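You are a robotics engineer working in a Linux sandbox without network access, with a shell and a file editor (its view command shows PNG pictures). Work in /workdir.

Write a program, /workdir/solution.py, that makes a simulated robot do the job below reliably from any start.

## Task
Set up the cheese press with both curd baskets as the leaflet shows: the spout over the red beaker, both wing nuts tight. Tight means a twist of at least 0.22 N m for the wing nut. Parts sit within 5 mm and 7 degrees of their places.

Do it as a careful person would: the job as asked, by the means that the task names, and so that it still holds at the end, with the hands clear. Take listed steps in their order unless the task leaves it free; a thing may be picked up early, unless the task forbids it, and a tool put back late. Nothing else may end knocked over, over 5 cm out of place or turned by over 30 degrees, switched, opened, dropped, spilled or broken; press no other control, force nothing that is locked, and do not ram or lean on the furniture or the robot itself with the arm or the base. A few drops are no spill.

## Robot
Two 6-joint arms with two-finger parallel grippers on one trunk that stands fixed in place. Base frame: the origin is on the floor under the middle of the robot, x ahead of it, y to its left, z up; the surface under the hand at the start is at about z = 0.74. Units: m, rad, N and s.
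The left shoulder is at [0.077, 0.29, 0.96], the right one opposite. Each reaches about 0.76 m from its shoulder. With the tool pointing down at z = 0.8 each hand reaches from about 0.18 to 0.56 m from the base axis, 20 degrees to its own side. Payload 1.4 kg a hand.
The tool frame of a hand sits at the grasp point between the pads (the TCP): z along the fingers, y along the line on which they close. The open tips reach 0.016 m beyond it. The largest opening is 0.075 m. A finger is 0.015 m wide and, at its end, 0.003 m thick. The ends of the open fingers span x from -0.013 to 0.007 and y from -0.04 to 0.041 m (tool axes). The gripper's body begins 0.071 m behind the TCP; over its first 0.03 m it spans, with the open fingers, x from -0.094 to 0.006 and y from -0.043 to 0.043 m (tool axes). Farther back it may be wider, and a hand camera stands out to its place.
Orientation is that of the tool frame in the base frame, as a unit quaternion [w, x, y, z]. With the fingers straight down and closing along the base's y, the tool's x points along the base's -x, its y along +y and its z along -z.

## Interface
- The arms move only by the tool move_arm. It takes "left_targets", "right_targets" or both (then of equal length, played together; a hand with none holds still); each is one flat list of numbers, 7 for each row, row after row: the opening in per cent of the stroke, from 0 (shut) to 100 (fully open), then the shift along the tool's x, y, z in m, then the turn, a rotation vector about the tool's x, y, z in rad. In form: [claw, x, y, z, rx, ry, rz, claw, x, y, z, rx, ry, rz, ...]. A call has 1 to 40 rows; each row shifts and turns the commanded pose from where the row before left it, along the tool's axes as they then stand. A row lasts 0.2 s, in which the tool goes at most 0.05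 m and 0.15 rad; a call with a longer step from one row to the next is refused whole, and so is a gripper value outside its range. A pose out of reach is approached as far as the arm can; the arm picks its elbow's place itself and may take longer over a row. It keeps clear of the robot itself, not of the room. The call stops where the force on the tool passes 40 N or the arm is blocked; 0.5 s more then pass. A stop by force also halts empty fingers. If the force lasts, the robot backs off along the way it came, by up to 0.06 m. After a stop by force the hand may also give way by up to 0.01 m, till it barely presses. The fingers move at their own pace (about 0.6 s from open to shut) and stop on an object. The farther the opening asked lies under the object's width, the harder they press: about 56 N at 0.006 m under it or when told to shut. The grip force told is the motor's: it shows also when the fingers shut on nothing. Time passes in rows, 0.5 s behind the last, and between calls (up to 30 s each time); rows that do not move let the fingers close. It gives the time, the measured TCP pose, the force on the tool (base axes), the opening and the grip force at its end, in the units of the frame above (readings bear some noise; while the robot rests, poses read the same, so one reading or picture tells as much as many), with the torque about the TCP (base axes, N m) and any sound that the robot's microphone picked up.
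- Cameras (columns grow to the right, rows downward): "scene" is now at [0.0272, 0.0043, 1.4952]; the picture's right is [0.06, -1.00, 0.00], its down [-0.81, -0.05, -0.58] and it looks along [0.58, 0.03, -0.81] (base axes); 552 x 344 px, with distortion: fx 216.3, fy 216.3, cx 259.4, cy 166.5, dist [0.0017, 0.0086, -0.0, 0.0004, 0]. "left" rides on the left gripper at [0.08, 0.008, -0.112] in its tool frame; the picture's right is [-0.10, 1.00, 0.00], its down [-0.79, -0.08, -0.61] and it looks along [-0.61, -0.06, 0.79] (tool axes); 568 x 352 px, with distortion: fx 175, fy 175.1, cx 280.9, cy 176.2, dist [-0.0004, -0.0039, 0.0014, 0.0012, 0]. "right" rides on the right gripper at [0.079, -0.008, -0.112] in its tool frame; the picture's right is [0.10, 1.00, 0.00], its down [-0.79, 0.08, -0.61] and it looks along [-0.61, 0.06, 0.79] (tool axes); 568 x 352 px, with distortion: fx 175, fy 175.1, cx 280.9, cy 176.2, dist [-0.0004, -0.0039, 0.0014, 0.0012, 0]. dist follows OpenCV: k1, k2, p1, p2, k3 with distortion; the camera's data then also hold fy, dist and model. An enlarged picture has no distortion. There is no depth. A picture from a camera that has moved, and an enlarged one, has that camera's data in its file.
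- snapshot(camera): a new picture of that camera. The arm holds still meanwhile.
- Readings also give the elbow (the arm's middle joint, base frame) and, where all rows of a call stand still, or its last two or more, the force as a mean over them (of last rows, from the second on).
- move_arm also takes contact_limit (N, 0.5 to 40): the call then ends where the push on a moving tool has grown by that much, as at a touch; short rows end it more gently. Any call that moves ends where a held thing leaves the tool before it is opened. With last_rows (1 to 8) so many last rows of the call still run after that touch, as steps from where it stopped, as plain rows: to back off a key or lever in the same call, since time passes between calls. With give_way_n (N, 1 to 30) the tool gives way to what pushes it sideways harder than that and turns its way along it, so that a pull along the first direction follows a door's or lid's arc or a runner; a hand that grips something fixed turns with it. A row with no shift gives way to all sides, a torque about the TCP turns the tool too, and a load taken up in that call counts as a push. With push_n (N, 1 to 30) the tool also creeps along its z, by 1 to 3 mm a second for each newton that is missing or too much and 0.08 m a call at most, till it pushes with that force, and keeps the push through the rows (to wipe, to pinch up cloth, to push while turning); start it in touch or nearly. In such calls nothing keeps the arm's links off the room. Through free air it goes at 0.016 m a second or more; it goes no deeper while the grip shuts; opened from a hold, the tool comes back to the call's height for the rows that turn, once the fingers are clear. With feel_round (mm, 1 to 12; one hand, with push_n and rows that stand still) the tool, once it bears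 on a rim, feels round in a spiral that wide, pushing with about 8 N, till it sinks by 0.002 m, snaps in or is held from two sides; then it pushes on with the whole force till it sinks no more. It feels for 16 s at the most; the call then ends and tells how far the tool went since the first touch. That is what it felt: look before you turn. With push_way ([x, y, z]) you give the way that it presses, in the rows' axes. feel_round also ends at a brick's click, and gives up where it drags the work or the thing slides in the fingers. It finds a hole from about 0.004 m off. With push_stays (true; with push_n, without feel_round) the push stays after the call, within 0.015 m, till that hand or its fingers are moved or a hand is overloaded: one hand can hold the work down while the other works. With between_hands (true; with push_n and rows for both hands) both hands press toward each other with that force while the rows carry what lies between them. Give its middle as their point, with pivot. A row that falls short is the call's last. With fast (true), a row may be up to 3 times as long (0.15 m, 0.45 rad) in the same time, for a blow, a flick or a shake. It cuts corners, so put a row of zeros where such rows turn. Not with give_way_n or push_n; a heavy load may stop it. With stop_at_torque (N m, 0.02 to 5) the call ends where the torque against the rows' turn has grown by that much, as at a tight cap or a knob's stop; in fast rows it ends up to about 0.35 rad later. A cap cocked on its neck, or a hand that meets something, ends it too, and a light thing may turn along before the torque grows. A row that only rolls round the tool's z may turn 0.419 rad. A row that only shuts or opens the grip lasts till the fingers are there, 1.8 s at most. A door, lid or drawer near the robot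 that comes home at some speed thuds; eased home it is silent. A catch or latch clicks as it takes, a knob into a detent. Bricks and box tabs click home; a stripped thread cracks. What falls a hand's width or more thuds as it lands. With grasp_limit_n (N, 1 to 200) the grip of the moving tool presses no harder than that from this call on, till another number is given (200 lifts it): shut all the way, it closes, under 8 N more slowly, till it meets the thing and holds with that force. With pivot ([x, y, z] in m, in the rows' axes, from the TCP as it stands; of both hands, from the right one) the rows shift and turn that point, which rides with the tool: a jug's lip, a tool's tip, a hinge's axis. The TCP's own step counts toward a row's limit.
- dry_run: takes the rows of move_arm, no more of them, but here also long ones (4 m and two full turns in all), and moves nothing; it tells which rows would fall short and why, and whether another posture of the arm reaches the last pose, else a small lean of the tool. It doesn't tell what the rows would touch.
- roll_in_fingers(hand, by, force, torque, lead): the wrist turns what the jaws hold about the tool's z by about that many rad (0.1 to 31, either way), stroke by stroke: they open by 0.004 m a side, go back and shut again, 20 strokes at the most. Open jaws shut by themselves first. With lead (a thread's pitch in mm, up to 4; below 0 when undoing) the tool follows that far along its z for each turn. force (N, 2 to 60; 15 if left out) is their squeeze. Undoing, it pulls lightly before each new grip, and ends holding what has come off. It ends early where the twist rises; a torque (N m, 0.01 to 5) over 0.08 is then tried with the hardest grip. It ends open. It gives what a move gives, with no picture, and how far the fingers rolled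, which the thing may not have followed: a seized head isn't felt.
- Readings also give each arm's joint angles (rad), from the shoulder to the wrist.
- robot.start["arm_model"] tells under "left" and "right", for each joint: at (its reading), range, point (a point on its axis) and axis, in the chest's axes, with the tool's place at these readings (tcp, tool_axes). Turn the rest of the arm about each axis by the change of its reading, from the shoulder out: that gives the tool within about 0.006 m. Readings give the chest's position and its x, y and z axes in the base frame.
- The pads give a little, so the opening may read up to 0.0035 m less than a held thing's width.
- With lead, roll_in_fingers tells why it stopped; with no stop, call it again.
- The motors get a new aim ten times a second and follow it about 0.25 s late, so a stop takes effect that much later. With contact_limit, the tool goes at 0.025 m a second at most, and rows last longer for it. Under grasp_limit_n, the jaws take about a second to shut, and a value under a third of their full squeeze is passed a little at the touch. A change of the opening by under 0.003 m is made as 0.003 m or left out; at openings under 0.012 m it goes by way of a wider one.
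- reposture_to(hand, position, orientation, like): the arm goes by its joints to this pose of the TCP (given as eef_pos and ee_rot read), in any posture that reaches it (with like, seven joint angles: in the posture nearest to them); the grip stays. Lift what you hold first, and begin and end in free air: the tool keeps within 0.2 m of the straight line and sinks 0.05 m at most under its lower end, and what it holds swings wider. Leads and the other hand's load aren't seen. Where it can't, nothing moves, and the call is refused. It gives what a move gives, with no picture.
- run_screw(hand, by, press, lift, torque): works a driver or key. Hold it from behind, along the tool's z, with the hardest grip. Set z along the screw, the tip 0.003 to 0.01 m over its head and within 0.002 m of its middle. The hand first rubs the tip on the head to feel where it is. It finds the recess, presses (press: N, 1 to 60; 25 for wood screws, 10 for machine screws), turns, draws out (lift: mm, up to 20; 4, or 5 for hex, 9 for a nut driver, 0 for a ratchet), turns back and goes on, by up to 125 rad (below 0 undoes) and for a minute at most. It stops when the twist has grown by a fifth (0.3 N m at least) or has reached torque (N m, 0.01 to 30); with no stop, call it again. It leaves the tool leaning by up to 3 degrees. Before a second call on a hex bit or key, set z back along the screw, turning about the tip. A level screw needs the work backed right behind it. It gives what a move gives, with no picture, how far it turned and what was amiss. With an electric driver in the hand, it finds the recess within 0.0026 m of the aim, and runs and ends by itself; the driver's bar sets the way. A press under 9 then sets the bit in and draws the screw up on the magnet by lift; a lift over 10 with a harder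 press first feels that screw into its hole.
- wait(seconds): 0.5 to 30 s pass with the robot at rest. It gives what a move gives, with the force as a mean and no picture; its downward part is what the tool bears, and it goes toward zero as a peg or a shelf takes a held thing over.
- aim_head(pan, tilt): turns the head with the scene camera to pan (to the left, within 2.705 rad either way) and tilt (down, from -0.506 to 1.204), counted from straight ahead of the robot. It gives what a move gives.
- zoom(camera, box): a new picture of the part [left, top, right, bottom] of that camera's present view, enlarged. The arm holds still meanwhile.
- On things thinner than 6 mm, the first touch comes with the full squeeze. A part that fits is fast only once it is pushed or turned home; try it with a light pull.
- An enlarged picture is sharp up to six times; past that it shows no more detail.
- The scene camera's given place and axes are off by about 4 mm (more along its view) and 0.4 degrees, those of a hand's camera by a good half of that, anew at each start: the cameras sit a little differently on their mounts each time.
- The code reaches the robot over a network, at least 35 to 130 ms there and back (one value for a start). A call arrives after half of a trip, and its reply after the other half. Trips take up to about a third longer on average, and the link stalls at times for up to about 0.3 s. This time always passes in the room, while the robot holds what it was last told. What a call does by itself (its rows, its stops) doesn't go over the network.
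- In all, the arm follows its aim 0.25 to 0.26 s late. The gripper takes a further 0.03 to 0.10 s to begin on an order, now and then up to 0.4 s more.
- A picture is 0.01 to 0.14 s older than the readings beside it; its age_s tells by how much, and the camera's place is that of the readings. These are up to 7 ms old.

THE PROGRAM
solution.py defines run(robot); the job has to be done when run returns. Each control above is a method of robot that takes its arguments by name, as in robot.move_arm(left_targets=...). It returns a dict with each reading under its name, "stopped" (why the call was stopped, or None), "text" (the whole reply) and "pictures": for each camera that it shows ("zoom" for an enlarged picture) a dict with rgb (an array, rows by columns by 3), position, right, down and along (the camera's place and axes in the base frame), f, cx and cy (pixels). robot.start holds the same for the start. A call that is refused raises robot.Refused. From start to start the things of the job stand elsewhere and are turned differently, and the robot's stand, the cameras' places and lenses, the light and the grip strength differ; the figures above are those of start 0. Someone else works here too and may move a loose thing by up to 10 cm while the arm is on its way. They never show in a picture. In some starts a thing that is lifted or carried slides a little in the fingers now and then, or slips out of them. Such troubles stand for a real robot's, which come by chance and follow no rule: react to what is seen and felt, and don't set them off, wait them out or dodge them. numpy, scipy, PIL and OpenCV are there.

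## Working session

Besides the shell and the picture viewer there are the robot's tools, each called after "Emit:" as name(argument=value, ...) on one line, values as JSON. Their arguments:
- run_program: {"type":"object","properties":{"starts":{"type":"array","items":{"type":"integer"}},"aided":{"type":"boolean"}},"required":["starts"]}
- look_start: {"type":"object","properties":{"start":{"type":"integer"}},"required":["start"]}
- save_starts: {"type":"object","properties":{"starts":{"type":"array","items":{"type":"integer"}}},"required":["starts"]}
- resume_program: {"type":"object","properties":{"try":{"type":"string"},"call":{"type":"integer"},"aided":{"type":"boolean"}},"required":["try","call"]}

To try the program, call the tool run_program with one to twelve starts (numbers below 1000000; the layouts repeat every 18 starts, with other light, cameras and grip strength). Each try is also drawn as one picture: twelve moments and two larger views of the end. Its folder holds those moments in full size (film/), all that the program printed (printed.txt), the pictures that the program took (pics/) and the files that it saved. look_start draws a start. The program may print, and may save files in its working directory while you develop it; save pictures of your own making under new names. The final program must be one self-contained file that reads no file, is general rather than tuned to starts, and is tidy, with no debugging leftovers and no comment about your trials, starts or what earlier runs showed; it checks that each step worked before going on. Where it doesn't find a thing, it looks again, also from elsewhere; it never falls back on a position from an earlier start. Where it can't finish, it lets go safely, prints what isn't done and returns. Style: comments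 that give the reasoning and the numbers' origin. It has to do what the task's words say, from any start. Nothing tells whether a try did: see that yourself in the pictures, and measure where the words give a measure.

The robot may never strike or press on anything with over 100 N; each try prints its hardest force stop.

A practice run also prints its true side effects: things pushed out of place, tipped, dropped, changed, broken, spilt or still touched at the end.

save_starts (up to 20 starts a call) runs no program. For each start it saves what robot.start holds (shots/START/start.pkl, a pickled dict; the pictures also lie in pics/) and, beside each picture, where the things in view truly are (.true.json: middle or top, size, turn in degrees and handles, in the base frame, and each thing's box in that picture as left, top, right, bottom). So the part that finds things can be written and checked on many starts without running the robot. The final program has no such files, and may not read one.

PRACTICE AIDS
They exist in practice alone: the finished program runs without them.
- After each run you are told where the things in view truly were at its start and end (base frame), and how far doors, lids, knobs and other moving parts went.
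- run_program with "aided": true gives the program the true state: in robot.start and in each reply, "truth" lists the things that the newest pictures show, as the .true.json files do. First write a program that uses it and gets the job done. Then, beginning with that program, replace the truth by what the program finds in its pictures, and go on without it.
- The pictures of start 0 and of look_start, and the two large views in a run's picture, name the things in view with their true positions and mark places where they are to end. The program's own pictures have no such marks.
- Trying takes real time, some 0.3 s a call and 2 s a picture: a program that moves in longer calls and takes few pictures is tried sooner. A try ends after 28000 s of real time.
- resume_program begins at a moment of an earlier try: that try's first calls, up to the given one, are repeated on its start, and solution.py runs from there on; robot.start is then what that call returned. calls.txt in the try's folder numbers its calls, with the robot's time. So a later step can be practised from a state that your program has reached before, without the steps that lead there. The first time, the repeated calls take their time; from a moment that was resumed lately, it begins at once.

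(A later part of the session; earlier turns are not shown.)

```bash
cd /workdir && cat src/s6_world.py src/s6x_search.py
```

```text
# ---------------------------------------------------------------------------- world

FAR = 0.05      # clearances are told apart only up to here
FOUND = 0.4     # a true fit finds 0.55 to 0.95 of a part's edges, a chance one under 0.3


class World:
    """The belief with its members: looking at things, and keeping clear of them."""

    def __init__(self, robot):
        self.robot = robot
        self.belief = Belief()
        self.arms = [Arm(robot, self.belief, side) for side in ('left', 'right')]
        for arm in self.arms:
            arm.camera = Camera(robot, self.belief, robot.start['pictures'][arm.side], arm)
        # With the head set so, the whole table is in view; it stays, so its errors stay too.
        robot.aim_head(pan=0.1, tilt=0.9)
        self.scene = Camera(robot, self.belief, robot.snapshot(camera='scene')['pictures']['scene'])
        self.things, self.troubles = [], 0
        self.table = self.add(CHASSIS, rise(TABLE))
        self.missing = [Thing(self.belief, model, np.eye(4))
                        for model, kind in KINDS.items() for _ in range(kind.count)]

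    def add(self, model, pose):
        self.things.append(Thing(self.belief, model, pose))
        return self.things[-1]

    def all(self, model):
        return [thing for thing in self.things if thing.model is model]

    def other(self, arm):
        return self.arms[arm is self.arms[0]]

    def hidden(self, points, eye, ignore=(), arms=None):
        """Which points are hidden from the eye, by things or by the arms."""
        hidden = np.zeros(len(points), bool)
        rays = points - eye
        reach = length(rays)
        rays /= reach[:, None]

        def crossed(centres, radii):
            along = (rays @ (centres - eye).T).clip(0, reach[:, None])
            return length(eye + along[..., None] * rays[:, None] - centres) < radii

        for arm in self.arms if arms is None else arms:
            centres, radii = arm.balls(arm.joints, arm.width, LIMBS + SHOULDER)
            others = length(centres - eye) > 0.04   # not the camera's own case and stalk
            hidden |= crossed(centres[others], radii[others] + 2.5 * MM).any(1)
        for thing in self.things:
            pose, model = thing.pose(), thing.model
            if thing not in ignore and crossed(carry(pose, model.middle)[None], model.radius).any():
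                back = inverse(pose)
                hidden |= model.hides(carry(back, points), carry(back, eye))
        return hidden

    def outline(self, camera, thing, picture=None):
        """The thing's edge points in the camera's view or in a picture, and their share of all."""
        pose, eye = thing.pose(), camera.pose()[:3, 3]
        outline = thing.model.outline(carry(inverse(pose), eye), (picture or camera).f)
        points = carry(pose, outline[0])
        if picture:
            seen = picture.inside(picture.project(carry(inverse(camera.pose()), points)))
        else:
            pixels = camera.pixels(points)
            seen = np.all((pixels > 0) & (pixels < camera.size), 1)
        seen[seen] = ~self.hidden(points[seen], eye, [thing])
        return [part[seen][::seen.sum() // 500 + 1] for part in outline], seen.mean()

    def look(self, camera, things, around=None):
        """Takes one picture of the things, or of the points given, and learns from it.

        Returns each thing's score (the share of its edges found), or None if it is out of view.
        """
        if around is None:
            around = np.concatenate([carry(thing.pose(), self.outline(camera, thing)[0][0])
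                                     for thing in things])
        if len(around) < 2:
            return [None] * len(things)
        picture = self.picture(camera, things[0], around)
        return [self.recognise(picture, thing) for thing in things]

    def picture(self, camera, thing, around):
        """An enlarged picture of these points, with a margin for the doubt about the thing."""
        pixels = camera.pixels(around)
        doubt = self.belief.doubt(camera, thing)
        margin = 3 + 2 * camera.f * np.sqrt(np.trace(doubt[:3, :3])) / length(
            around.mean(0) - camera.pose()[:3, 3])
        return camera.enlarge(pixels.min(0) - margin, pixels.max(0) + margin)

    def fit(self, picture, thing, jolt=0):
        outline, share = self.outline(picture.camera, thing, picture)
        if len(outline[0]) < 18:
            return None
        fit = Fit(picture, self.belief.relative(picture.camera, thing)[0],
                  self.belief.doubt(picture.camera, thing) + jolt, outline, thing.model.rough)
        fit.share = share
        return fit

    def recognise(self, picture, thing):
        """Fits the thing and learns from it.  A clearly better fit farther off means a jolt."""
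        fit = self.fit(picture, thing)
        if not fit:
            return None
        # A close view of a rod alone cannot tell a jolt of the press from a flaw in its width.
        if fit.score < 2 * FOUND and (thing.model is not PRESS or fit.share > 0.15):
            jolt = (thing.doubts(4, 4, 7, 7) if thing.parent in self.arms
                    else thing.doubts(1, 1, 1, 1) if thing.parent not in (None, self.table)
                    else thing.rests(4, 5))
            jolted = self.fit(picture, thing, jolt)
            if jolted.score > max(fit.score, FOUND) + 0.12:
                thing.loosen(jolt)
                fit = jolted
        if fit.score > FOUND:
            self.belief.fuse(picture.camera, thing, fit.pose, *fit.evidence())
        return fit.score

    def suppose(self, camera, thing, poses, others=()):
        """Looks for the thing in several poses on its parent, and goes on from the best."""
        around = np.concatenate([carry(thing.pose() @ inverse(thing.local) @ pose, thing.model.hull)
                                 for pose in poses])
        picture, scores = self.picture(camera, thing, around), []
        for thing.local in poses:
            fit = self.fit(picture, thing)
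            scores.append(fit.score if fit else 0)
        thing.local = poses[np.argmax(scores)]
        return [(self.recognise(picture, part) or 0) > FOUND for part in (thing, *others)][0]

    def sees(self, camera, thing):
        return (self.look(camera, [thing])[0] or 0) > FOUND

    def confirms(self, arm, thing):
        """False if the hand's camera, or else the scene camera, views its place and misses it."""
        scores = (self.look(camera, [thing])[0] for camera in (arm.camera, self.scene))
        return next((score > FOUND for score in scores if score is not None), True)

    def clearance(self, centres, radii, things):
        """For each row of balls: the least distance to these things, up to FAR."""
        least = np.full(centres.shape[:-1], FAR) + radii
        for thing in things:
            pose, model = thing.pose(), thing.model
            near = length(centres - carry(pose, model.middle)) < model.radius + least
            if near.any():
                distance = model.distance(carry(inverse(pose), centres[near]))
                least[near] = np.minimum(least[near], distance)
        return (least - radii).min(-1)

    def room(self, arm, joints, width):
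        """Clearance of the arm and of what it holds, in each of these postures."""
        centres, radii = arm.balls(joints, width)
        if arm.held:
            load = arm.held.model.hull
            centres = np.concatenate([centres, carry(arm.links(joints)[-1] @ arm.held.local,
                                                     load)], 1)
            radii = np.r_[radii, np.full(len(load), 2 * MM)]
        room = self.clearance(centres, radii, [t for t in self.things if t is not arm.held])
        # A missing part may stand anywhere; the baskets are the tallest.
        floor = TABLE + (BASKET.height if self.missing else 0)
        room = np.min([room, (centres[..., 2] - radii).min(1) - floor,
                       arm.own_room(joints, width)], 0)
        other = self.other(arm)
        for centre, radius in zip(*(part[2 * len(FINGER) - 1::2]
                                    for part in other.balls(other.joints, other.width, LIMBS + SHOULDER))):
            if length(centres[:, 0] - centre).min() < 0.45:
                room = np.minimum(room, (length(centres - centre) - radii).min(1) - radius - 0.02)
        return room

    def route(self, arm, goal):
        """Postures from here to the goal and the room at each, by a tree from either end."""
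        width = arm.width if arm.held else max(arm.width, arm.opening)
        ends = np.array([arm.aim(), goal])
        end_room = self.room(arm, ends, width)
        lean = tilt(arm.links(ends)[-1] @ arm.held.local).max() if arm.held else None

        def passable(joints):
            # Near the ends there cannot be more room than at them.
            eased = end_room - 2 * MM + 0.12 * travel_cost(joints[:, None], ends)
            good = self.room(arm, joints, width) > np.minimum(wanted * MM, eased.min(1))
            if arm.held:
                good &= tilt(arm.links(joints)[-1] @ arm.held.local) < lean + 15 * DEG
            return good

        def between(a, b):
            return np.linspace(a, b, int(travel_cost(a, b) / 0.012) + 2)[1:]

        def joined(a, b):
            return passable(between(a, b)[::4]).all() and passable(between(a, b)).all()

        trees = [[ends[0]]], [[ends[1]]]    # each entry is a chain of postures from that end
        for wanted in (25, 25, 18, 12, 12, 8, 8):
            fresh = self.waypoints(arm, ends)
            fresh = fresh[passable(fresh)][:40]
            for node in [goal, *fresh[travel_cost(fresh[:, None], ends).sum(1).argsort()]]:
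                chains = []
                for tree in trees:
                    nearest = sorted(tree[1:], key=lambda chain: travel_cost(chain[-1], node))
                    chain = next((c for c in tree[:1] + nearest[:3] if joined(c[-1], node)), None)
                    if chain:
                        tree.append(chain + [node])
                        chains.append(chain)
                if len(chains) == 2:
                    stops = chains[0] + [node] + chains[1][::-1]
                    path = np.concatenate([between(a, b) for a, b in zip(stops, stops[1:])])
                    return path, self.room(arm, path, width)
        raise Trouble(f'the {arm.side} arm finds no free way')

    def waypoints(self, arm, ends, count=400):
        """Random postures above and between the ends, which keep a load level."""
        tools = arm.links(ends)[-1][RANDOM.integers(2, size=count)]
        places = arm.links(ends[0] + RANDOM.beta(0.4, 0.4, (count, 1)) * (ends[1] - ends[0]))[-1]
        scatter = RANDOM.uniform(0, 1, count) ** 1.5
        tools = spin(Z, RANDOM.normal(0, 1.2 * scatter)) @ tools
        if not arm.held:
            tools = tools @ spin(Y, RANDOM.normal(0, 0.6 * scatter))
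        tools[:, :3, 3] = places[:, :3, 3] + RANDOM.normal(0, 0.1, (count, 3)) * scatter[:, None]
        tools[:, 2, 3] += RANDOM.uniform(0, 0.25, count)
        # From a tight place the way out is mostly straight up, or straight back.
        steps, at = RANDOM.uniform(0.01, 0.05) * np.arange(1, 5)[:, None], arm.links(ends)[-1]
        joints = arm.solve(np.concatenate([*rise(steps) @ at, *at @ rise(-steps), tools]))
        return joints[leeway(joints) > 0.02]

    def travel(self, arm, goal):
        """Takes the arm to a tool pose or to joint readings, slower where there is less room."""
        goal = arm.solve(goal) if np.ndim(goal) == 2 else np.asarray(goal, float)
        arm.lead[:] = 0
        path, room = self.route(arm, goal)
        # The arm cuts corners by about a third of a row, as it follows 0.25 s late.
        arm.follow(path, np.clip(0.8 * room, 8 * MM, 30 * MM if arm.held else 40 * MM))



# ---------------------------------------------------------------------------- search
# A part is first guessed by its tint, then proved by its edges in an enlarged picture.

# Each tint is log(red / green) and log(green / blue), less the blue table's, which takes out the
# light's colour.  The parts are of two woods.
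BLUE, PALE, WOOD, BRASS, RED, UNSEEN = range(6)
TINTS = [(BLUE, (0, 0)), (PALE, (0.22, 0.3)), (WOOD, (0.36, 0.56)), (WOOD, (0.53, 0.73)),
         (BRASS, (0.43, 1.1)), (RED, (0.8, 0.2))]


class Kind:
    """What to search for: so many of a model, of this tint, alike after a turn by period.

    marks are the points that have to show the tint, and in_view is the share of them that leaves
    its turn beyond doubt.  rests are the ways that it may rest (degrees about its x), and levels
    (mm) the heights that it may rest at.
    """

    def __init__(self, model, count, tint, period, in_view=0.6, marks=None, rests=(0,),
                 levels=(0,)):
        self.model, self.count, self.tint, self.in_view = model, count, tint, in_view
        self.marks = model.inside if marks is None else marks
        self.points = np.concatenate([model.inside[:50], self.marks[-50:]])
        turns = spin(Z, np.arange(0, max(period, 1), 15) * DEG)
        poses = np.concatenate([turns @ spin(X, rest * DEG) for rest in rests])
        foot = carry(poses, model.inside.mean(0)) * [1, 1, 0]
        foot[:, 2] = carry(poses, model.hull)[..., 2].min(1) * (tilt(poses) > 1)
        self.poses, self.levels = shift(-foot) @ poses, TABLE + np.multiply(levels, MM)
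        self.spacing = np.clip(length(model.inside[:, :2]).max() / 10, 2 * MM, 10 * MM)
        around = model.middle + RANDOM.uniform(-1.6, 1.6, (4000, 3)) * model.radius
        self.around = around[abs(model.distance(around) - 3 * self.spacing) < 1.5 * self.spacing]


# In the order of search: a part that could pass for another comes after it, as does a part that
# may lie on another.  A nut stands, lies on its hub, or leans from its hub onto both wings.
SMALL = (0, 8, 16, PLINTH, 204)     # the table, the parts board, its rails, the press, its bar
KINDS = {kind.model: kind for kind in (
    Kind(PRESS, 1, WOOD, 360), Kind(LEAFLET, 1, PALE, 360), Kind(BASKET, 2, PALE, 0),
    Kind(TRAY, 1, PALE, 360, in_view=0.7, marks=Model('spout', TRAY.shapes[-1:]).inside),
    Kind(PLATE, 1, PALE, 0), Kind(BAR, 1, WOOD, 180),
    Kind(FOLLOWER, 2, WOOD, 0), Kind(BOARD, 1, WOOD, 360), Kind(BEAKER, 1, RED, 0),
    Kind(WASHER, 2, PALE, 0, levels=SMALL),
    Kind(NUT, 2, BRASS, 360, in_view=0.8, rests=(0, 90, 118), levels=SMALL))}


class Search:
    """Searches one camera's whole view."""

    def __init__(self, world, camera, zoom):
        self.world, self.camera = world, camera
        self.picture = camera.panorama(zoom)
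        logs = np.log(self.picture.smooth + 2)
        tints = logs[..., :2] - logs[..., 1:]
        bluish = tints[::4, ::4].reshape(-1, 2)
        tints -= np.median([(-0.15, -0.17), *bluish[bluish.sum(1) < -0.1]], 0)
        nearest = np.argmin([length(tints - np.float32(tint)) for _, tint in TINTS], 0)
        self.tints = np.array([name for name, _ in TINTS], np.uint8)[nearest]
        blue = cv2.erode(np.uint8(self.tints == BLUE), np.ones((9, 9)))
        self.table = np.zeros_like(blue)
        if blue.any():
            cv2.fillConvexPoly(self.table, cv2.convexHull(cv2.findNonZero(blue)), 1)
        parts = [thing for thing in world.things if thing is not world.table]
        self.tints[self.mask(lambda points, eye: world.hidden(points, eye, parts), 2)] = UNSEEN
        for thing in parts:
            self.strike_out(thing)

    def behind(self, pixels, level):
        """The points at this level that lie behind the pixels, 1.6 m off at most."""
        rays = np.insert((pixels - self.picture.centre) / self.picture.f, 2, 1, -1)
        pose = self.camera.pose()
        rays, drop = rays @ pose[:3, :3].T / length(rays)[..., None], level - pose[2, 3]
        return pose[:3, 3] + rays * drop / np.minimum(rays[..., 2:], drop / 1.6)

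    def mask(self, hides, margin=1):
        """The pixels where the table is hidden, with a margin of so many times 5 pixels."""
        grid = np.stack(np.meshgrid(*[np.arange(2, size, 5) for size in self.picture.size]), -1)
        eye = self.camera.pose()[:3, 3]
        coarse = np.uint8([hides(row, eye) for row in self.behind(grid, TABLE)])
        coarse = cv2.dilate(coarse, None, iterations=margin)
        return cv2.resize(coarse, self.tints.shape[::-1], interpolation=cv2.INTER_NEAREST) > 0

    def strike_out(self, thing):
        """A known thing tells nothing more, but small parts may still lie on a wooden base."""
        back = inverse(thing.pose())
        mask = self.mask(lambda points, eye: thing.model.hides(carry(back, points), carry(back, eye)))
        if thing.model in (PRESS, BOARD):
            self.tints[mask & (self.tints == WOOD)] = BLUE
        else:
            self.tints[mask] = UNSEEN

    def pixels(self, points):
        return self.picture.project(carry(inverse(self.camera.pose()), points))

    def tints_at(self, points):
        pixels = self.pixels(points)
        at = np.rint(pixels).astype(int).clip(0, self.picture.size - 1)
        return np.where(self.picture.inside(pixels, 0), self.tints[at[..., 1], at[..., 0]], UNSEEN)

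    def merits(self, kind, pose, places):
        """Up to 1 where the part, shifted there, shows its tint with the table's all round it."""
        inner = self.tints_at(places[:, None] + carry(pose, kind.points))
        merits = (inner == kind.tint).mean(1) + 0.4 * (inner == UNSEEN).mean(1)
        fair = (merits > 0.4) & (inner == kind.tint).any(1)
        if fair.any():
            eye = carry(inverse(pose), self.camera.pose()[:3, 3] - places[fair].mean(0))
            around = kind.around[~kind.model.hides(kind.around, eye)
                                 & ~kind.model.hides(kind.around, 2 * kind.model.middle - eye)]
            outer = self.tints_at(places[fair, None] + carry(pose, around[:80]))
            merits[fair] -= 0.5 * (outer == kind.tint).mean(1) + 0.1 * (outer != BLUE).mean(1)
        return merits * fair

    def guesses(self, kind):
        """Poses on a grid near the tint, and their merits."""
        near = cv2.dilate(np.uint8(self.tints == kind.tint), np.ones((9, 9))) & self.table
        poses, merits = [np.zeros((0, 4, 4))], [[]]
        for level in kind.levels:
            cells = np.rint(self.behind(np.argwhere(near)[:, ::-1], level) / kind.spacing)
            cells = np.unique(cells[:, 0] + 1j * cells[:, 1]) * kind.spacing
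            places = np.stack([cells.real, cells.imag, np.full(len(cells), level)], 1)
            if level > TABLE:   # there has to be a top face to rest on
                under, over = (self.world.clearance(places[:, None] + [0, 0, z], 0, self.world.things)
                               for z in (-4 * MM, 4 * MM))
                places = places[(under < 0) & (over > 0)]
            for pose in kind.poses if len(places) else ():
                merit = self.merits(kind, pose, places)
                poses.append(shift(places[merit > 0.3]) @ pose)
                merits.append(merit[merit > 0.3])
        return np.concatenate(poses), np.concatenate(merits)

    def leads(self, kind):
        """For each likely place, best first: its best poses, one for each turn."""
        poses, merits = self.guesses(kind)
        order = np.argsort(-merits)[:20000]
        poses, merits = poses[order], merits[order]
        middles = self.behind(self.pixels(carry(poses, kind.model.inside.mean(0))), TABLE)
        leads, least = [], 0.7 * merits.max(initial=0)
        while len(poses) and merits[0] > least and len(leads) < 4:
            apart = length(middles - middles[0]) / kind.spacing
            # Along a line of sight, a part rests on the first top face that there is.
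            feet = carry(poses, kind.model.hull)[..., 2].min(1)
            rival = (apart < 8) & (merits > merits[0] - 0.15)
            near = poses[(apart < 8) & (feet > feet[rival].max() - 4 * MM)]
            firsts = np.unique(near[:, :3, :3].round(2) + 0, axis=0, return_index=True)[1]
            leads.append(near[np.sort(firsts)[:10]])
            poses, merits, middles = (part[apart > 12] for part in (poses, merits, middles))
        return leads

    def find(self, thing):
        """Puts a missing thing into the world if it is found; else returns where it might be."""
        world, kind, trials = self.world, KINDS[thing.model], []
        leads = self.leads(kind)

        def suppose(pose):
            thing.put(None, pose, np.zeros((6, 6)))
            thing.loosen(thing.rests(kind.spacing / MM + 1, 9))

        for poses in leads:
            pixels = self.camera.pixels(carry(poses[0], kind.model.hull * 1.3))
            picture = self.camera.enlarge(pixels.min(0) - 4, pixels.max(0) + 4)
            for pose in poses:
                suppose(pose)
                fit = world.fit(picture, thing)
                if fit:
                    seen = self.camera.pose() @ fit.pose
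                    merit = self.merits(kind, seen, np.zeros((1, 3)))[0]
                    tints = self.tints_at(carry(seen, kind.marks))
                    # True finds reach 1.35 to 1.95 in edges and tints together, others 1.15.
                    proved = (fit.score > FOUND + 0.1 and fit.score + merit > 1.2
                              and np.mean(tints == kind.tint) > 0.5
                              and np.mean(tints != UNSEEN) > kind.in_view)
                    trials.append((fit.score + merit, proved, pose, fit))
        _, proved, pose, fit = max(trials, key=lambda trial: trial[0], default=[False] * 4)
        if not proved:
            return [poses[0, :3, 3] for poses in leads]
        suppose(pose)
        thing.loosen(thing.rests(30, 30))
        world.belief.fuse(self.camera, thing, fit.pose, *fit.evidence())
        world.missing.remove(thing)
        world.things.append(thing)
        self.strike_out(thing)
        return []
```

```bash
cd /workdir && cat src/s7_grasps.py src/s8_swing.py
```

```text
# ---------------------------------------------------------------------------- grasps
# A tool that points straight down reaches only 0.37 m at the rods' height, so every pinch comes
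# in many leans about its closing line, which stays level.

LEANS = np.r_[-50:30:10, 30:61:5] * DEG
HOVER = 0.04    # the hand comes and goes by this much straight up


def aloft(tool, height):
    """The tool raised; right at the shoulder plate it also comes forward, clear of its edge."""
    forward = max(height - 0.02, 0) / 2 * (tool[..., 0, 3] < 0.195)
    return rise(height) @ shift(np.multiply.outer(forward, [1, 0, 0])) @ tool


class Pinch:
    """A family of grasps on one kind of part, as tool poses in the part's axes.

    tools has one row for each turn that leaves the part looking the same, so a part taken by
    one entry of a column may be set down by any other.  widths (mm) bound the opening that
    tells of a good hold.  A scraping pinch first sets the fingertips on the table.
    """

    def __init__(self, model, tools, symmetry, widths, opening, force=200, burden=0, scrapes=False):
        self.widths, self.opening = np.multiply(widths, MM), opening * MM
        self.force, self.burden, self.scrapes = force, burden, scrapes
        balls = hand_balls(self.opening)
        tools = tools.reshape(-1, 4, 4)
        free = [(model.distance(carry(tool, balls[:, :3])) - balls[:, 3]).min() > 1 * MM
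                for tool in tools]
        self.tools = spin(Z, np.arange(symmetry) * 2 * np.pi / symmetry)[:, None] @ tools[free]

    def fits(self, width):
        return self.widths[0] < width < self.widths[1]


def pinches_at(places, floor, headings=(0,)):
    """Tool poses over the places (mm), with the fingers' lowest corner at the floor's height."""
    leaning = spin(Y, -LEANS) @ DOWN @ shift(-PAD)
    leaning = rise(floor * MM - carry(leaning, TIP_CORNERS)[..., 2].min(1)) @ leaning
    places = shift([(x * MM, y * MM, 0) for x, y in places])
    return places[:, None, None] @ spin(Z, np.multiply(headings, DEG))[:, None] @ leaning


def rim_pinch(model, radius, floor, symmetry=36, **options):
    tools = pinches_at([(0, radius)], floor, (0, 180))
    if symmetry == 1:
        tools = spin(Z, np.arange(0, 360, 10) * DEG)[:, None, None, None] @ tools
    return Pinch(model, tools, symmetry, (0.3, 8), 18, **options)


def all_round(height, line, overlap=5.5):
    """Tool poses all round a closing line at this height (mm) on the nut's axis.

    The fingertips reach by overlap (mm) beyond that line.  A nut that lies is pinched near
    whichever corner of the fingertips is then the lower one.
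    """
    tools = rise(height * MM) @ line @ spin(Y, np.arange(0, 360, 5) * DEG)[:, None]
    lower = tools[..., 1, 0] * np.sign(tools[..., 1, 2])    # the sine of the lean
    return tools @ shift(np.multiply.outer(np.interp(lower, [-0.3, 0, 0.3], [2, 0, -4]),
                                           [MM, 0, 0]) - [0, 0, (16 - overlap) * MM])


ACROSS_WINGS, ALONG_THREAD = spin(Z, np.pi / 2), spin(X, np.array([[[90]], [[-90]]]) * DEG)
PINCHES = {
    BEAKER: [Pinch(BEAKER, pinches_at([(0, 0)], 16), 36, (39, 47), 60, force=15),
             rim_pinch(BEAKER, 21, 22, force=15, burden=0.5)],
    TRAY: [rim_pinch(TRAY, 53.7, 7, symmetry=1)],
    PLATE: [rim_pinch(PLATE, 53.7, 14)],
    BASKET: [rim_pinch(BASKET, 46, 36)],
    FOLLOWER: [Pinch(FOLLOWER, pinches_at([(0, 0)], 15), 36, (37, 46), 58)],
    BAR: [Pinch(BAR, pinches_at([(-x, 0), (x, 0)], 4), 2, (30, 37), 52, burden=(x / 45) ** 2)
          for x in (5, 20, 40, 60)],
    WASHER: [Pinch(WASHER, pinches_at([(0, 0)], -4), 36, (18, 26), 36, force=25),
             Pinch(WASHER, pinches_at([(0, 0)], 1.5), 36, (18, 26), 36, force=25, burden=3,
                   scrapes=True)],
    NUT: [Pinch(NUT, all_round(15.5, ACROSS_WINGS), 2, (38, 47), 58, force=35),
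          Pinch(NUT, all_round(10, ALONG_THREAD), 2, (8, 24), 42, force=35, burden=1),
          Pinch(NUT, all_round(14, ACROSS_WINGS, 3), 2, (38, 47), 58, force=35, burden=4)]}


def hand_room(world, arm, joints, opening, ignore, caution):
    """The hand's clearance from all but one thing; negative where it would touch the table."""
    centres, radii = arm.balls(joints, opening)
    # The fingertips are placed to a millimetre; parts farther from them need more room.
    radii = radii + caution * np.r_[(0.016 - hand_balls(0)[:, 2]) / 20, [0.01] * 10].clip(0, 0.01)
    room = np.full(len(joints), -1.0)
    above = (centres[..., 2] - radii).min(1) > TABLE
    room[above] = world.clearance(centres[above], radii,
                                  [thing for thing in world.things if thing is not ignore])
    room[room > 0] = np.minimum(room[room > 0], arm.own_room(joints[room > 0], opening))
    return room


def hand_costs(world, arm, tools, opening, ignore, hover, caution=1):
    """How awkward each tool pose is, by reach, room, lean and view; infinite if it will not do."""
    shape, tools = tools.shape[:-2], tools.reshape(-1, 4, 4)
    costs = np.full(len(tools), np.inf)
    joints = arm.solve(np.stack([tools, aloft(tools, hover)]))
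    slack = leeway(joints).min(0)
    fit = np.flatnonzero(slack > 0.04)
    room = np.minimum(*(hand_room(world, arm, level[fit], opening, ignore, caution)
                        for level in joints))
    lean = np.arccos(-tools[fit, 2, 2].clip(-1, 1))
    eyes = carry(aloft(tools[fit], hover / 2), arm.camera.local[:3, 3])
    blind = CHASSIS.hides(tools[fit, :3, 3] - [0, 0, TABLE], eyes - [0, 0, TABLE])
    costs[fit] = np.where(room > 1 * MM, 0.06 / slack[fit] + 3 * MM / room.clip(1 * MM)
                          + lean ** 2 + (tools[fit, 2, 0] > 0.1) * 0.3 + 3 * blind, np.inf)
    return costs.reshape(shape)


class Station:
    """A pose of a part, with the best grasp of each column there, for both arms.

    The part may arrive tipped about the closing line by any of the tips, and turned about its
    own axis by any of the spins (degrees).
    """

    def __init__(self, world, thing, pose, hover=HOVER, caution=1, tips=(0,), spins=(0,)):
        self.pose, self.costs, self.tools = pose, {}, {}
        tips = np.multiply(tips, DEG)[:, None, None]
        spins = spin(Z, np.multiply(spins, DEG))[:, None, None, None]
        for pinch in PINCHES[thing.model]:
            tipping = nudge(tips[..., None] * pinch.tools[..., :3, 1] @ np.eye(3, 6, 3))
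            tools = spins @ tipping @ pinch.tools
            for arm in world.arms:
                costs = hand_costs(world, arm, pose @ tools, pinch.opening, thing, hover, caution)
                # After a trouble, chance has a say, so that the same grasp is not tried forever.
                whim = world.troubles * (RANDOM.random() + RANDOM.random(costs.shape[-1]) / 2) / 2
                costs = (costs + 10 * tips ** 2 + pinch.burden / 2 + whim).reshape(-1, len(whim))
                best = costs.argmin(0), np.arange(costs.shape[1])
                self.costs[arm, pinch] = costs[best]
                self.tools[arm, pinch] = tools.reshape(*costs.shape, 4, 4)[best]

    def least(self):
        return min(costs.min() for costs in self.costs.values())


class Carry:
    """The cheapest way to take a part from one station to another in one grasp."""

    def __init__(self, start, end):
        totals = {key: start.costs[key] + end.costs[key] for key in start.costs}
        key = self.arm, self.pinch = min(totals, key=lambda key: totals[key].min())
        column = totals[key].argmin()
        self.cost, self.tool = totals[key][column], start.tools[key][column]
        self.turn = end.tools[key][column] @ inverse(self.tool)     # with which the part arrives


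HAND_OVER = 4   # the cost of one more grasp, on the scale of hand_costs


def next_station(start, end, spots, direct=True):
    """The cost of the cheapest way from start to end by any of the spots, and its next station."""
    stations = [start, *spots, end]
    costs = np.array([np.concatenate(list(station.costs.values())) for station in stations])
    legs = np.array([(row + costs).min(1) for row in costs]) + HAND_OVER
    if not direct:
        legs[-1, 0] = np.inf
    total, before = dijkstra(legs, indices=len(stations) - 1, return_predecessors=True)
    return total[0], stations[max(before[0], 0)]




# ---------------------------------------------------------------------------- wing nuts
# The hand straddles the nut with its closing line level, shuts, and swings clockwise about the rod.
# It holds the nut by the wings' tips, or by the hub with the wings between the fingers.  At any
# other angle the shutting fingers would wedge the nut round, and with a tight nut the whole press.

PITCH = 1.25 * MM   # of an M8 thread
STRADDLE = 58 * MM
NOTCH = 5 * DEG     # a swing is planned in such steps
# The twist (N m) beyond that of free running at which the nut is tight.  It is about twice what
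# the task asks, as the motors tell it only roughly; the press turns on the table at about 1.
TIGHT = 0.42


class Swing:
    """The widest swing of one hand about a nut.

    Far from the shoulder the wrist's ranges allow it only if the lean changes on the way.
    """

    def __init__(self, world, arm, nut):
        self.arm, self.nut = arm, nut
        bearing = np.arctan2(*(nut.pose() - arm.foot)[1::-1, 3])
        headings, leans = bearing - np.arange(-30, 31) * NOTCH, np.arange(17) * NOTCH
        tools = self.poses(headings[:, None], leans)
        costs = hand_costs(world, arm, tools, STRADDLE, nut, 0)
        costs[arm.solve(tools)[..., 2] < -0.72] = np.inf    # a swing overshoots at the elbow
        changes = np.abs(np.subtract.outer(leans, leans)) / NOTCH
        tolls = np.where(changes < 2.5, 0.05 * changes ** 2, np.inf)
        best, paths = (0, []), [(0, [])] * len(leans)
        for row, gains in enumerate(1 - costs / 10):
            offers = np.array([worth for worth, _ in paths]) - tolls
            paths = [(offer.max() + gain, paths[offer.argmax()][1] + [(row, column)])
                     if gain > -np.inf else (0, [])
                     for column, (offer, gain) in enumerate(zip(offers, gains))]
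            best = max(best, *paths)
        rows, columns = np.array(best[1] or [(0, 0)]).T
        # Half a turn brings the wings round to where they were, so more is of no use.
        count = min(len(rows), 35)
        window = np.convolve(costs[rows, columns], np.ones(count), 'valid')
        kept = slice(window.argmin(), window.argmin() + count)
        self.start, self.leans = headings[rows[kept][0]], leans[columns[kept]]
        self.span, self.cost = (count - 1) * NOTCH, window.min() / count
        self.swung = self.span / 2

    def poses(self, headings, leans):
        """Tool poses with the fingers' lowest corner 3 mm over the washer, centred on the hub."""
        beyond = np.interp(leans, np.array([0, 30, 45, 65, 90]) * DEG, [-7.5, -3, 1, 8, 12])
        above = np.interp(leans, np.array([60, 90]) * DEG, [3, 7])
        return (shift(self.nut.pose()[:3, 3]) @ spin(Z, headings)
                @ shift(np.stack([beyond, 0 * beyond, above], -1) * MM)
                @ spin(Y, -leans) @ DOWN @ shift(-TIP_CORNERS[0]))

    def tool(self, swung):
        """The tool's pose (or poses) after it has swung so far."""
        return self.poses(self.start - swung,
                          np.interp(swung, np.arange(len(self.leans)) * NOTCH, self.leans))

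    def move(self, end):
        swung = np.linspace(self.swung, end, int(abs(end - self.swung) / NOTCH) + 2)[1:]
        self.swung = end
        self.arm.sweep(self.tool(swung), 12 * MM)

    def bite(self):
        """Swings back as far as a hold can be had, and shuts.  Returns the wings' play there.

        The tips hold with the wings -6 to 5 degrees ahead of the closing line.  The hub holds
        from 75 to 102 degrees; under load the wings then fall back to 66, against the fingers.
        """
        ahead = (self.start + np.pi / 2 - heading(self.nut.pose()) + 6 * DEG) % np.pi - 6 * DEG
        by_tips = ahead < 75 * DEG
        self.move(max(0, ahead - (5 if by_tips else 102) * DEG))
        self.arm.settle(self.tool(self.swung), within=1 * MM)
        with suppress(Slip):
            self.arm.grip(0, grasp_limit_n=200)
        return 0 if by_tips else ahead - self.swung - 66 * DEG

    def stroke(self, step, twists):
        """Turns the nut on, feeling after each step.  Returns how far, and whether it is tight.

        twists gathers the readings, most of which are those of free running.  At its stop the
        nut and the wrist together yield a degree for 0.08 N m.
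        """
        arm, play = self.arm, self.bite()
        first, width, twist, strained = self.swung, arm.width, 0, 0
        with suppress(Slip):
            # The limit on strained steps is for a press that turns before the twist is reached.
            while self.swung < self.span and twist < TIGHT and strained < play + 16 * DEG:
                size = step if twist < TIGHT / 3 else 2 * DEG
                self.move(min(self.span, self.swung + size))
                twist = arm.wrench[5] - np.median(twists)
                twists.append(arm.wrench[5])
                strained = strained + size if twist > TIGHT / 2 else 0
        tight = abs(arm.width - width) < 3 * MM and (
            twist > TIGHT or twist > 0.7 * TIGHT and strained > play + 16 * DEG)
        turned = self.swung - first
        with suppress(Slip):
            arm.grip(STRADDLE)
        self.nut.local = self.nut.local @ rise(-PITCH * turned / (2 * np.pi))
        self.move(self.span / 2)
        return turned, tight
```

```bash
cd /workdir && sed -n 1,330p src/s9_job.py
```

```text
# ---------------------------------------------------------------------------- finding the parts

def parked(arm):
    return np.array([1.5 * arm.sign, 0, -0.1, -0.3, 0, 0])


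class Surveyor(World):
    """Finds the parts and the arms' errors."""

    def park(self, arm):
        """Swings the arm out to its side, where it hides nothing on the table."""
        if travel_cost(arm.joints, parked(arm)) > 0.03:
            self.travel(arm, parked(arm))

    def unfold(self):
        """Raises both hands straight up, then parks them, before anything has been seen."""
        for arm in self.arms:
            raised = arm.joints - [0, 0.5, 0, 0, 0, 0]
            with suppress(Trouble):     # a planned route then has to do it
                for goal in (raised, np.r_[parked(arm)[0], raised[1:]], parked(arm)):
                    arm.follow(np.linspace(arm.aim(), goal, 20)[1:], 40 * MM)

    def viewpoints(self, arm, points, distance, room, leans=(-0.3, 0.8), count=600):
        """Random postures in which the arm's camera looks at a point from about that far."""
        bearing = np.arctan2(*(points - arm.foot[:3, 3]).T[1::-1])
        tools = (spin(Z, bearing + RANDOM.normal(0, 0.6, count))
                 @ spin(Y, -RANDOM.uniform(*leans, count)) @ DOWN
                 @ spin(Z, RANDOM.normal(0, 0.6, count)))
        # The point is to lie in the picture's upper half, which the hand does not fill.
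        sight = RANDOM.normal([0, -0.3, 1], [0.25, 0.15, 0], (count, 3))
        sight *= (distance * RANDOM.uniform(0.8, 1.25, count) / length(sight))[:, None]
        tools[:, :3, 3] = points - (tools @ arm.camera.local @ shift(sight))[:, :3, 3]
        joints = arm.solve(tools)
        joints = joints[leeway(joints) > 0.08]
        return joints[self.room(arm, joints, arm.opening) > room][:40] if len(joints) else []

    def calibrate(self, arm):
        """Learns the arm's errors by looking at the press from where they show most."""
        def worth(joints):
            effort = 1 + travel_cost(arm.joints, joints)
            with arm.as_if_at(joints):
                doubt = self.belief.doubt(arm.camera, self.press).diagonal()
                seen = self.outline(arm.camera, self.press)[1]
            return np.sqrt(doubt[:3].sum() + 0.04 * doubt[3:].sum()) * seen ** 2 / effort

        self.park(self.other(arm))
        views = 0
        for _ in range(12):
            choices = self.viewpoints(arm, carry(self.press.pose(), [0, 0, 0.08]), 0.32,
                                      0.049 if views < 2 else 0.035)
            if len(choices):
                self.travel(arm, max(choices, key=worth))
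                views += self.sees(arm.camera, self.press)
            if views == 6:
                return
        raise Trouble(f'the {arm.side} hand does not see the press')

    def search(self, camera, zoom):
        """Finds missing things in their order till one fails; returns where that one might be."""
        view = Search(self, camera, zoom)
        for thing in sorted(self.missing, key=lambda thing: list(KINDS).index(thing.model)):
            leads = view.find(thing)
            if thing in self.missing and thing.model is LEAFLET:
                self.missing.remove(thing)      # it stands beyond the parts and is not needed
            elif thing in self.missing:
                return thing, leads
        return None, []

    def peek(self, thing, leads):
        """Looks for the thing with the hands, first where the scene camera does not see."""
        grid = np.stack(np.meshgrid(np.arange(0.13, 0.75, 0.025), np.arange(-0.6, 0.75, 0.025),
                                    TABLE + 5 * MM), -1).reshape(-1, 3)
        grid = grid[self.clearance(grid[:, None], 0, self.things[1:]) > 0.01]
        chances = 0.02 + self.hidden(grid, self.scene.pose()[:3, 3])

        def in_sight(arm, joints):
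            with arm.as_if_at(joints):
                eye, pixels = arm.camera.pose()[:3, 3], arm.camera.pixels(grid)
                # Small parts need a near view, flat ones a steep one.
                seen = (np.all((pixels > 30) & (pixels < arm.camera.size - 30), 1)
                        & (length(grid - eye) < min(0.45, 1.5 * (eye[2] - TABLE))))
                seen[seen] = ~self.hidden(grid[seen], eye, arms=[arm])
            return seen

        for _ in range(10):
            weights = chances * (1 + 10 * sum(length(grid - lead) < 0.09 for lead in leads))
            targets = RANDOM.choice(grid, 600, p=weights / weights.sum())
            views = [(arm, joints) for arm in self.arms
                     for joints in self.viewpoints(arm, targets, 0.3, 0.03, (-0.7, 0.8))]
            arm, joints = max(views, key=lambda view: weights @ in_sight(*view))
            self.park(self.other(arm))
            self.travel(arm, joints)
            chances[in_sight(arm, joints)] *= 0.1
            leads = leads + self.search(arm.camera, 2)[1][:1]
            if thing not in self.missing:
                return
        raise Trouble(f'a {thing.model.name} is not found')

    def survey(self):
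        while self.missing:
            for arm in self.arms:
                self.park(arm)
            thing, leads = self.search(self.scene, 3)
            if thing:
                self.peek(thing, leads)

    def lose(self, thing):
        self.things.remove(thing)
        self.missing.append(thing)


# ---------------------------------------------------------------------------- carrying

class Seat:
    """Where a kind of part is to go: a pose on the base, which is the press or the table.

    The part has a close fit from entry (mm) above it, and is let go at drop above it.  It rests
    on the part in another seat, and inside that can only be play off its middle.  rods are those
    that it goes down on.
    """

    def __init__(self, model, base, place, entry=3, on=None, play=None, drop=0, rods=(), **freedom):
        self.model, self.base, self.place, self.on, self.play = model, base, place, on, play
        self.entry, self.drop, self.rods, self.freedom = entry * MM, drop * MM, rods, freedom
        self.part = None
        # What it rests on leaves a follower or the plate no play; a rod centres its part anyway.
        self.slack = (8 if rods else 3.5 if play and play < 1 else 2.3) * MM

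    def guides(self):
        return [guide for guide in (self.on and self.on.part, self.base) if guide]

    def pose(self):
        place = self.place.copy()
        if self.play:
            off = (inverse(self.base.pose()) @ self.on.part.pose())[:2, 3]
            place[:2, 3] = off * max(0, 1 - self.play * MM / (length(off) + 1e-9))
        return self.base.pose() @ place

    def station(self, world, thing):
        station = Station(world, thing, rise(self.drop) @ self.pose(),
                          max(self.entry - self.drop + 0.018, 0.03), **self.freedom)
        station.seat = self
        return station

    def holds(self, thing):
        """Whether the part sits here, well within the task's 5 mm and 7 degrees."""
        off = inverse(self.base.pose() @ self.place) @ thing.pose()
        askew = abs(heading(off)) if self.model is TRAY else 0
        if self.model is NUT:   # it goes on down its thread
            off[2, 3] = max(off[2, 3], 0)
        return (length(off[:2, 3]) < self.slack and abs(off[2, 3]) < 3 * MM
                and max(tilt(off), askew) < 5 * DEG)


# Aims (mm) for a part that catches: along the camera's sight, where it judges worst, and across.
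RETRIES = [(0, 0), (1.2, 0), (-1.2, 0), (0, 0), (2.4, 0), (-2.4, 0), (0, 1.2), (0, -1.2)]


class Porter(Surveyor):
    """Takes parts from place to place."""

    def spots(self, thing, count):
        """Seats on free table, among the places where parts have stood; a nut may also lie."""
        model, others = thing.model, [other for other in self.things if other is not thing]
        corners = self.ground[RANDOM.integers(len(self.ground), size=(20 * count, 3))]
        places = np.einsum('ni,nij->nj', RANDOM.dirichlet([1, 1, 1], len(corners)), corners)
        poses = spin(Z, RANDOM.uniform(-np.pi, np.pi, len(places)))
        if model is NUT:
            poses[::2] = poses[::2] @ spin(X, np.pi / 2)
        poses[:, :3, 3] = places * [1, 1, 0]
        poses = rise(TABLE - carry(poses, model.hull)[..., 2].min(1)) @ poses
        shares = np.linspace(0, 1, 4)[:, None, None]
        points = (model.middle + shares * (model.hull - model.middle)).reshape(-1, 3)
        free = self.clearance(carry(poses, points), 0, others) > 0.025
        return [Seat(model, self.table, rise(-TABLE) @ pose) for pose in poses[free][:count]]

    def station(self, thing):
        """Where the thing is now.  If no grasp has the usual room, one with less has to do."""
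        for caution in (1, 0.6, 0.3):
            station = Station(self, thing, thing.level(), caution=caution)
            if station.least() < np.inf:
                break
        return station

    def plan(self, starts, seat, direct=True):
        """Which of the parts to take, how, and whither: to the seat, or first to a spot."""
        for count in (0, 60, 120, 240):
            choices = []
            for thing, start in starts.items():
                spots = [spot.station(self, thing)
                         for spot in self.spots(thing, count)] if count else []
                cost, station = next_station(start, seat.station(self, thing), spots, direct)
                choices.append((cost, thing, start, station))
            cost, thing, start, station = min(choices, key=lambda choice: choice[0])
            if cost < (np.inf if count else 2.5 * HAND_OVER):
                return thing, Carry(start, station), station.seat
        raise Trouble(f'neither arm can bring the {seat.model.name} to its place')

    def move(self, thing, way, seat):
        self.suspect = thing
        self.pick_up(thing, way)
        self.set_down(way.arm, seat, way.turn)

    def pick_up(self, thing, way):
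        arm, name = way.arm, thing.model.name

        def tool(height):
            return aloft(thing.level() @ way.tool, height)

        self.park(self.other(arm))
        arm.opening = way.pinch.opening
        self.travel(arm, tool(HOVER))
        arm.way = way
        for height in (HOVER, 0.022):
            arm.settle(tool(height), within=2 * MM)
            if not self.confirms(arm, thing):
                raise Trouble(f'the {name} is not where it was')
        arm.settle(tool(0.018), within=1 * MM)
        floor = -4 * MM if way.pinch.scrapes or thing.lies() else 0
        if arm.lower(tool(floor), stride=5 * MM) + floor > 3 * MM:
            raise Trouble(f'the fingers met something on their way round the {name}')
        arm.grip(0, grasp_limit_n=way.pinch.force)
        if not way.pinch.fits(arm.width):
            raise Trouble(f'the fingers missed the {name}')
        thing.put(arm, thing.pose(), thing.doubts(1.5, 1.5, 3, 3))
        way.roll = inverse(thing.level()) @ thing.pose()
        arm.held = thing
        arm.glide(aloft(arm.pose(), HOVER))
        self.look(arm.camera, [thing])

    def watch(self, arm, seat, cameras):
        """Looks at the held part together with what it has to fit."""
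        thing, guides = arm.held, seat.guides()
        thing.loosen(thing.doubts(0.3, 0.3, 0.5, 0.3))
        for guide in guides:    # the press creeps when it is touched
            guide.loosen(guide.doubts(0.2, 0.05, 0.05, 0.1))
        tips = [carry(self.press.pose(), [x * MM, 0, (ROD_TOP + 8) * MM]) for x in seat.rods]
        views = [tip + 0.03 * np.r_[np.eye(3), -np.eye(3)] for tip in tips] or [np.concatenate(
            [carry(pose, thing.model.hull) for pose in (thing.pose(), seat.pose())])]
        if seat.rods and self.scene in cameras:
            self.look(self.scene, [self.press])
        seen = np.array([[(score or 0) > FOUND for score in self.look(camera, [thing] + guides, view)]
                         for camera in cameras for view in views]).any(0)
        if not seen[0]:
            raise Trouble(f'the {thing.model.name} is not seen in the hand')
        return seen[1:].any()

    def set_down(self, arm, seat, turn):
        """Lines the held part up over its seat, lowers it, and lets go once it is seen there."""
        thing = arm.held

        def tool(height, aside=(0, 0)):
            return shift([*aside, height]) @ seat.pose() @ turn @ arm.way.roll @ inverse(thing.local)

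        self.travel(arm, tool(seat.entry + 0.022))
        if seat.base is self.table:     # nothing has to fit here, so it only feels for the top
            arm.settle(tool(0.014), thing.local[:3, 3], within=2 * MM)
            arm.lower(tool(-0.01), thing.local[:3, 3])
            return self.let_go(arm, seat, turn)
        arm.settle(tool(seat.entry + 0.02), thing.local[:3, 3], within=1.5 * MM)
        if not self.watch(arm, seat, [arm.camera, self.scene]):
            raise Trouble('the press is not where it was')
        for along, across in RETRIES:
            arm.settle(tool(seat.entry + 0.008), thing.local[:3, 3], within=1 * MM)
            self.watch(arm, seat, [arm.camera, self.scene])
            sight = thing.pose()[:3, 3] - arm.camera.pose()[:3, 3]
            aside = spin(Z, np.arctan2(sight[1], sight[0]))[:2, :2] @ [along * MM, across * MM]
            point = thing.local[:3, 3]
            arm.settle(tool(seat.entry + 0.004, aside), point, within=0.5 * MM)
            if seat.entry > 0.01 and arm.lower(tool(seat.entry - 4 * MM, aside), point,
                                               stride=1.5 * MM if seat.rods else 3 * MM) > 2 * MM:
                continue
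            arm.lower(tool(seat.drop or -3 * MM), point, guided=bool(seat.rods))
            self.watch(arm, seat, [arm.camera])
            off = inverse(seat.pose() @ turn) @ thing.pose()
            if thing.pose()[2, 3] < seat.pose()[2, 3] + seat.drop + 3 * MM and (
                    length(off[:2, 3]) < max(4 * MM, seat.slack)):
                return self.let_go(arm, seat, turn)
        raise Trouble(f'the {thing.model.name} does not go into its place')

    def let_go(self, arm, seat, turn):
        thing = arm.held
        arm.glide(rise(1 * MM) @ arm.pose())
        pose = thing.pose()
        arm.grip(arm.way.pinch.opening)
        arm.held = None
        if thing.lies():
            pose = rise(seat.pose()[2, 3] - pose[2, 3]) @ pose
        else:
            pose = upright(seat.pose() @ turn if seat.rods else pose, seat.pose()[2, 3])
        doubt = thing.rests(2, 3) if seat.base is self.table else thing.doubts(1.5, 1.5, 1.5, 2)
        if seat.rods:   # it is on the rods within its holes' play, wherever it has pushed them
            doubt = thing.doubts(0.4, 1, 1, 0.25 if thing.model is BAR else 4)
            self.press.loosen(self.press.rests(1, 0.5))
        thing.put(seat.base, pose, doubt)
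        arm.glide(rise(HOVER) @ arm.pose())
        arm.way = None
        if not any([self.sees(camera, thing) for camera in (arm.camera, self.scene)]):
            raise Trouble(f'the {thing.model.name} is not seen where it was let go')

    def put_away(self, arm):
        """Sets the held part down on the table, with the grasp that it has."""
        thing, way = arm.held, arm.way
        spots = self.spots(thing, 200)
        tools = np.array([spot.pose() @ way.tool for spot in spots])
        costs = hand_costs(self, arm, tools, way.pinch.opening, thing, HOVER)
        self.set_down(arm, spots[np.argmin(costs + 3 * length((tools - arm.pose())[:, :3, 3]))],
                      np.eye(4))

    def clear_hands(self):
        """Gets both hands empty and parked, from wherever a trouble has left them."""
        for arm in self.arms:
            if arm.held and not (arm.way.pinch.fits(arm.width) and self.sees(arm.camera, arm.held)):
                arm.held.put(None, arm.held.pose(), np.zeros((6, 6)))
                self.lose(arm.held)
                arm.held = None
            if arm.way:
                with suppress(Trouble):
                    if not arm.held:
                        arm.grip(arm.way.pinch.opening)
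                    arm.glide(aloft(arm.pose(), HOVER))
            if arm.held:
                self.put_away(arm)
            arm.way = None
        for arm in self.arms:
            self.park(arm)

    def recover(self):
        """Checks on everything that is in view, and searches for what is not where it was."""
        self.clear_hands()
```

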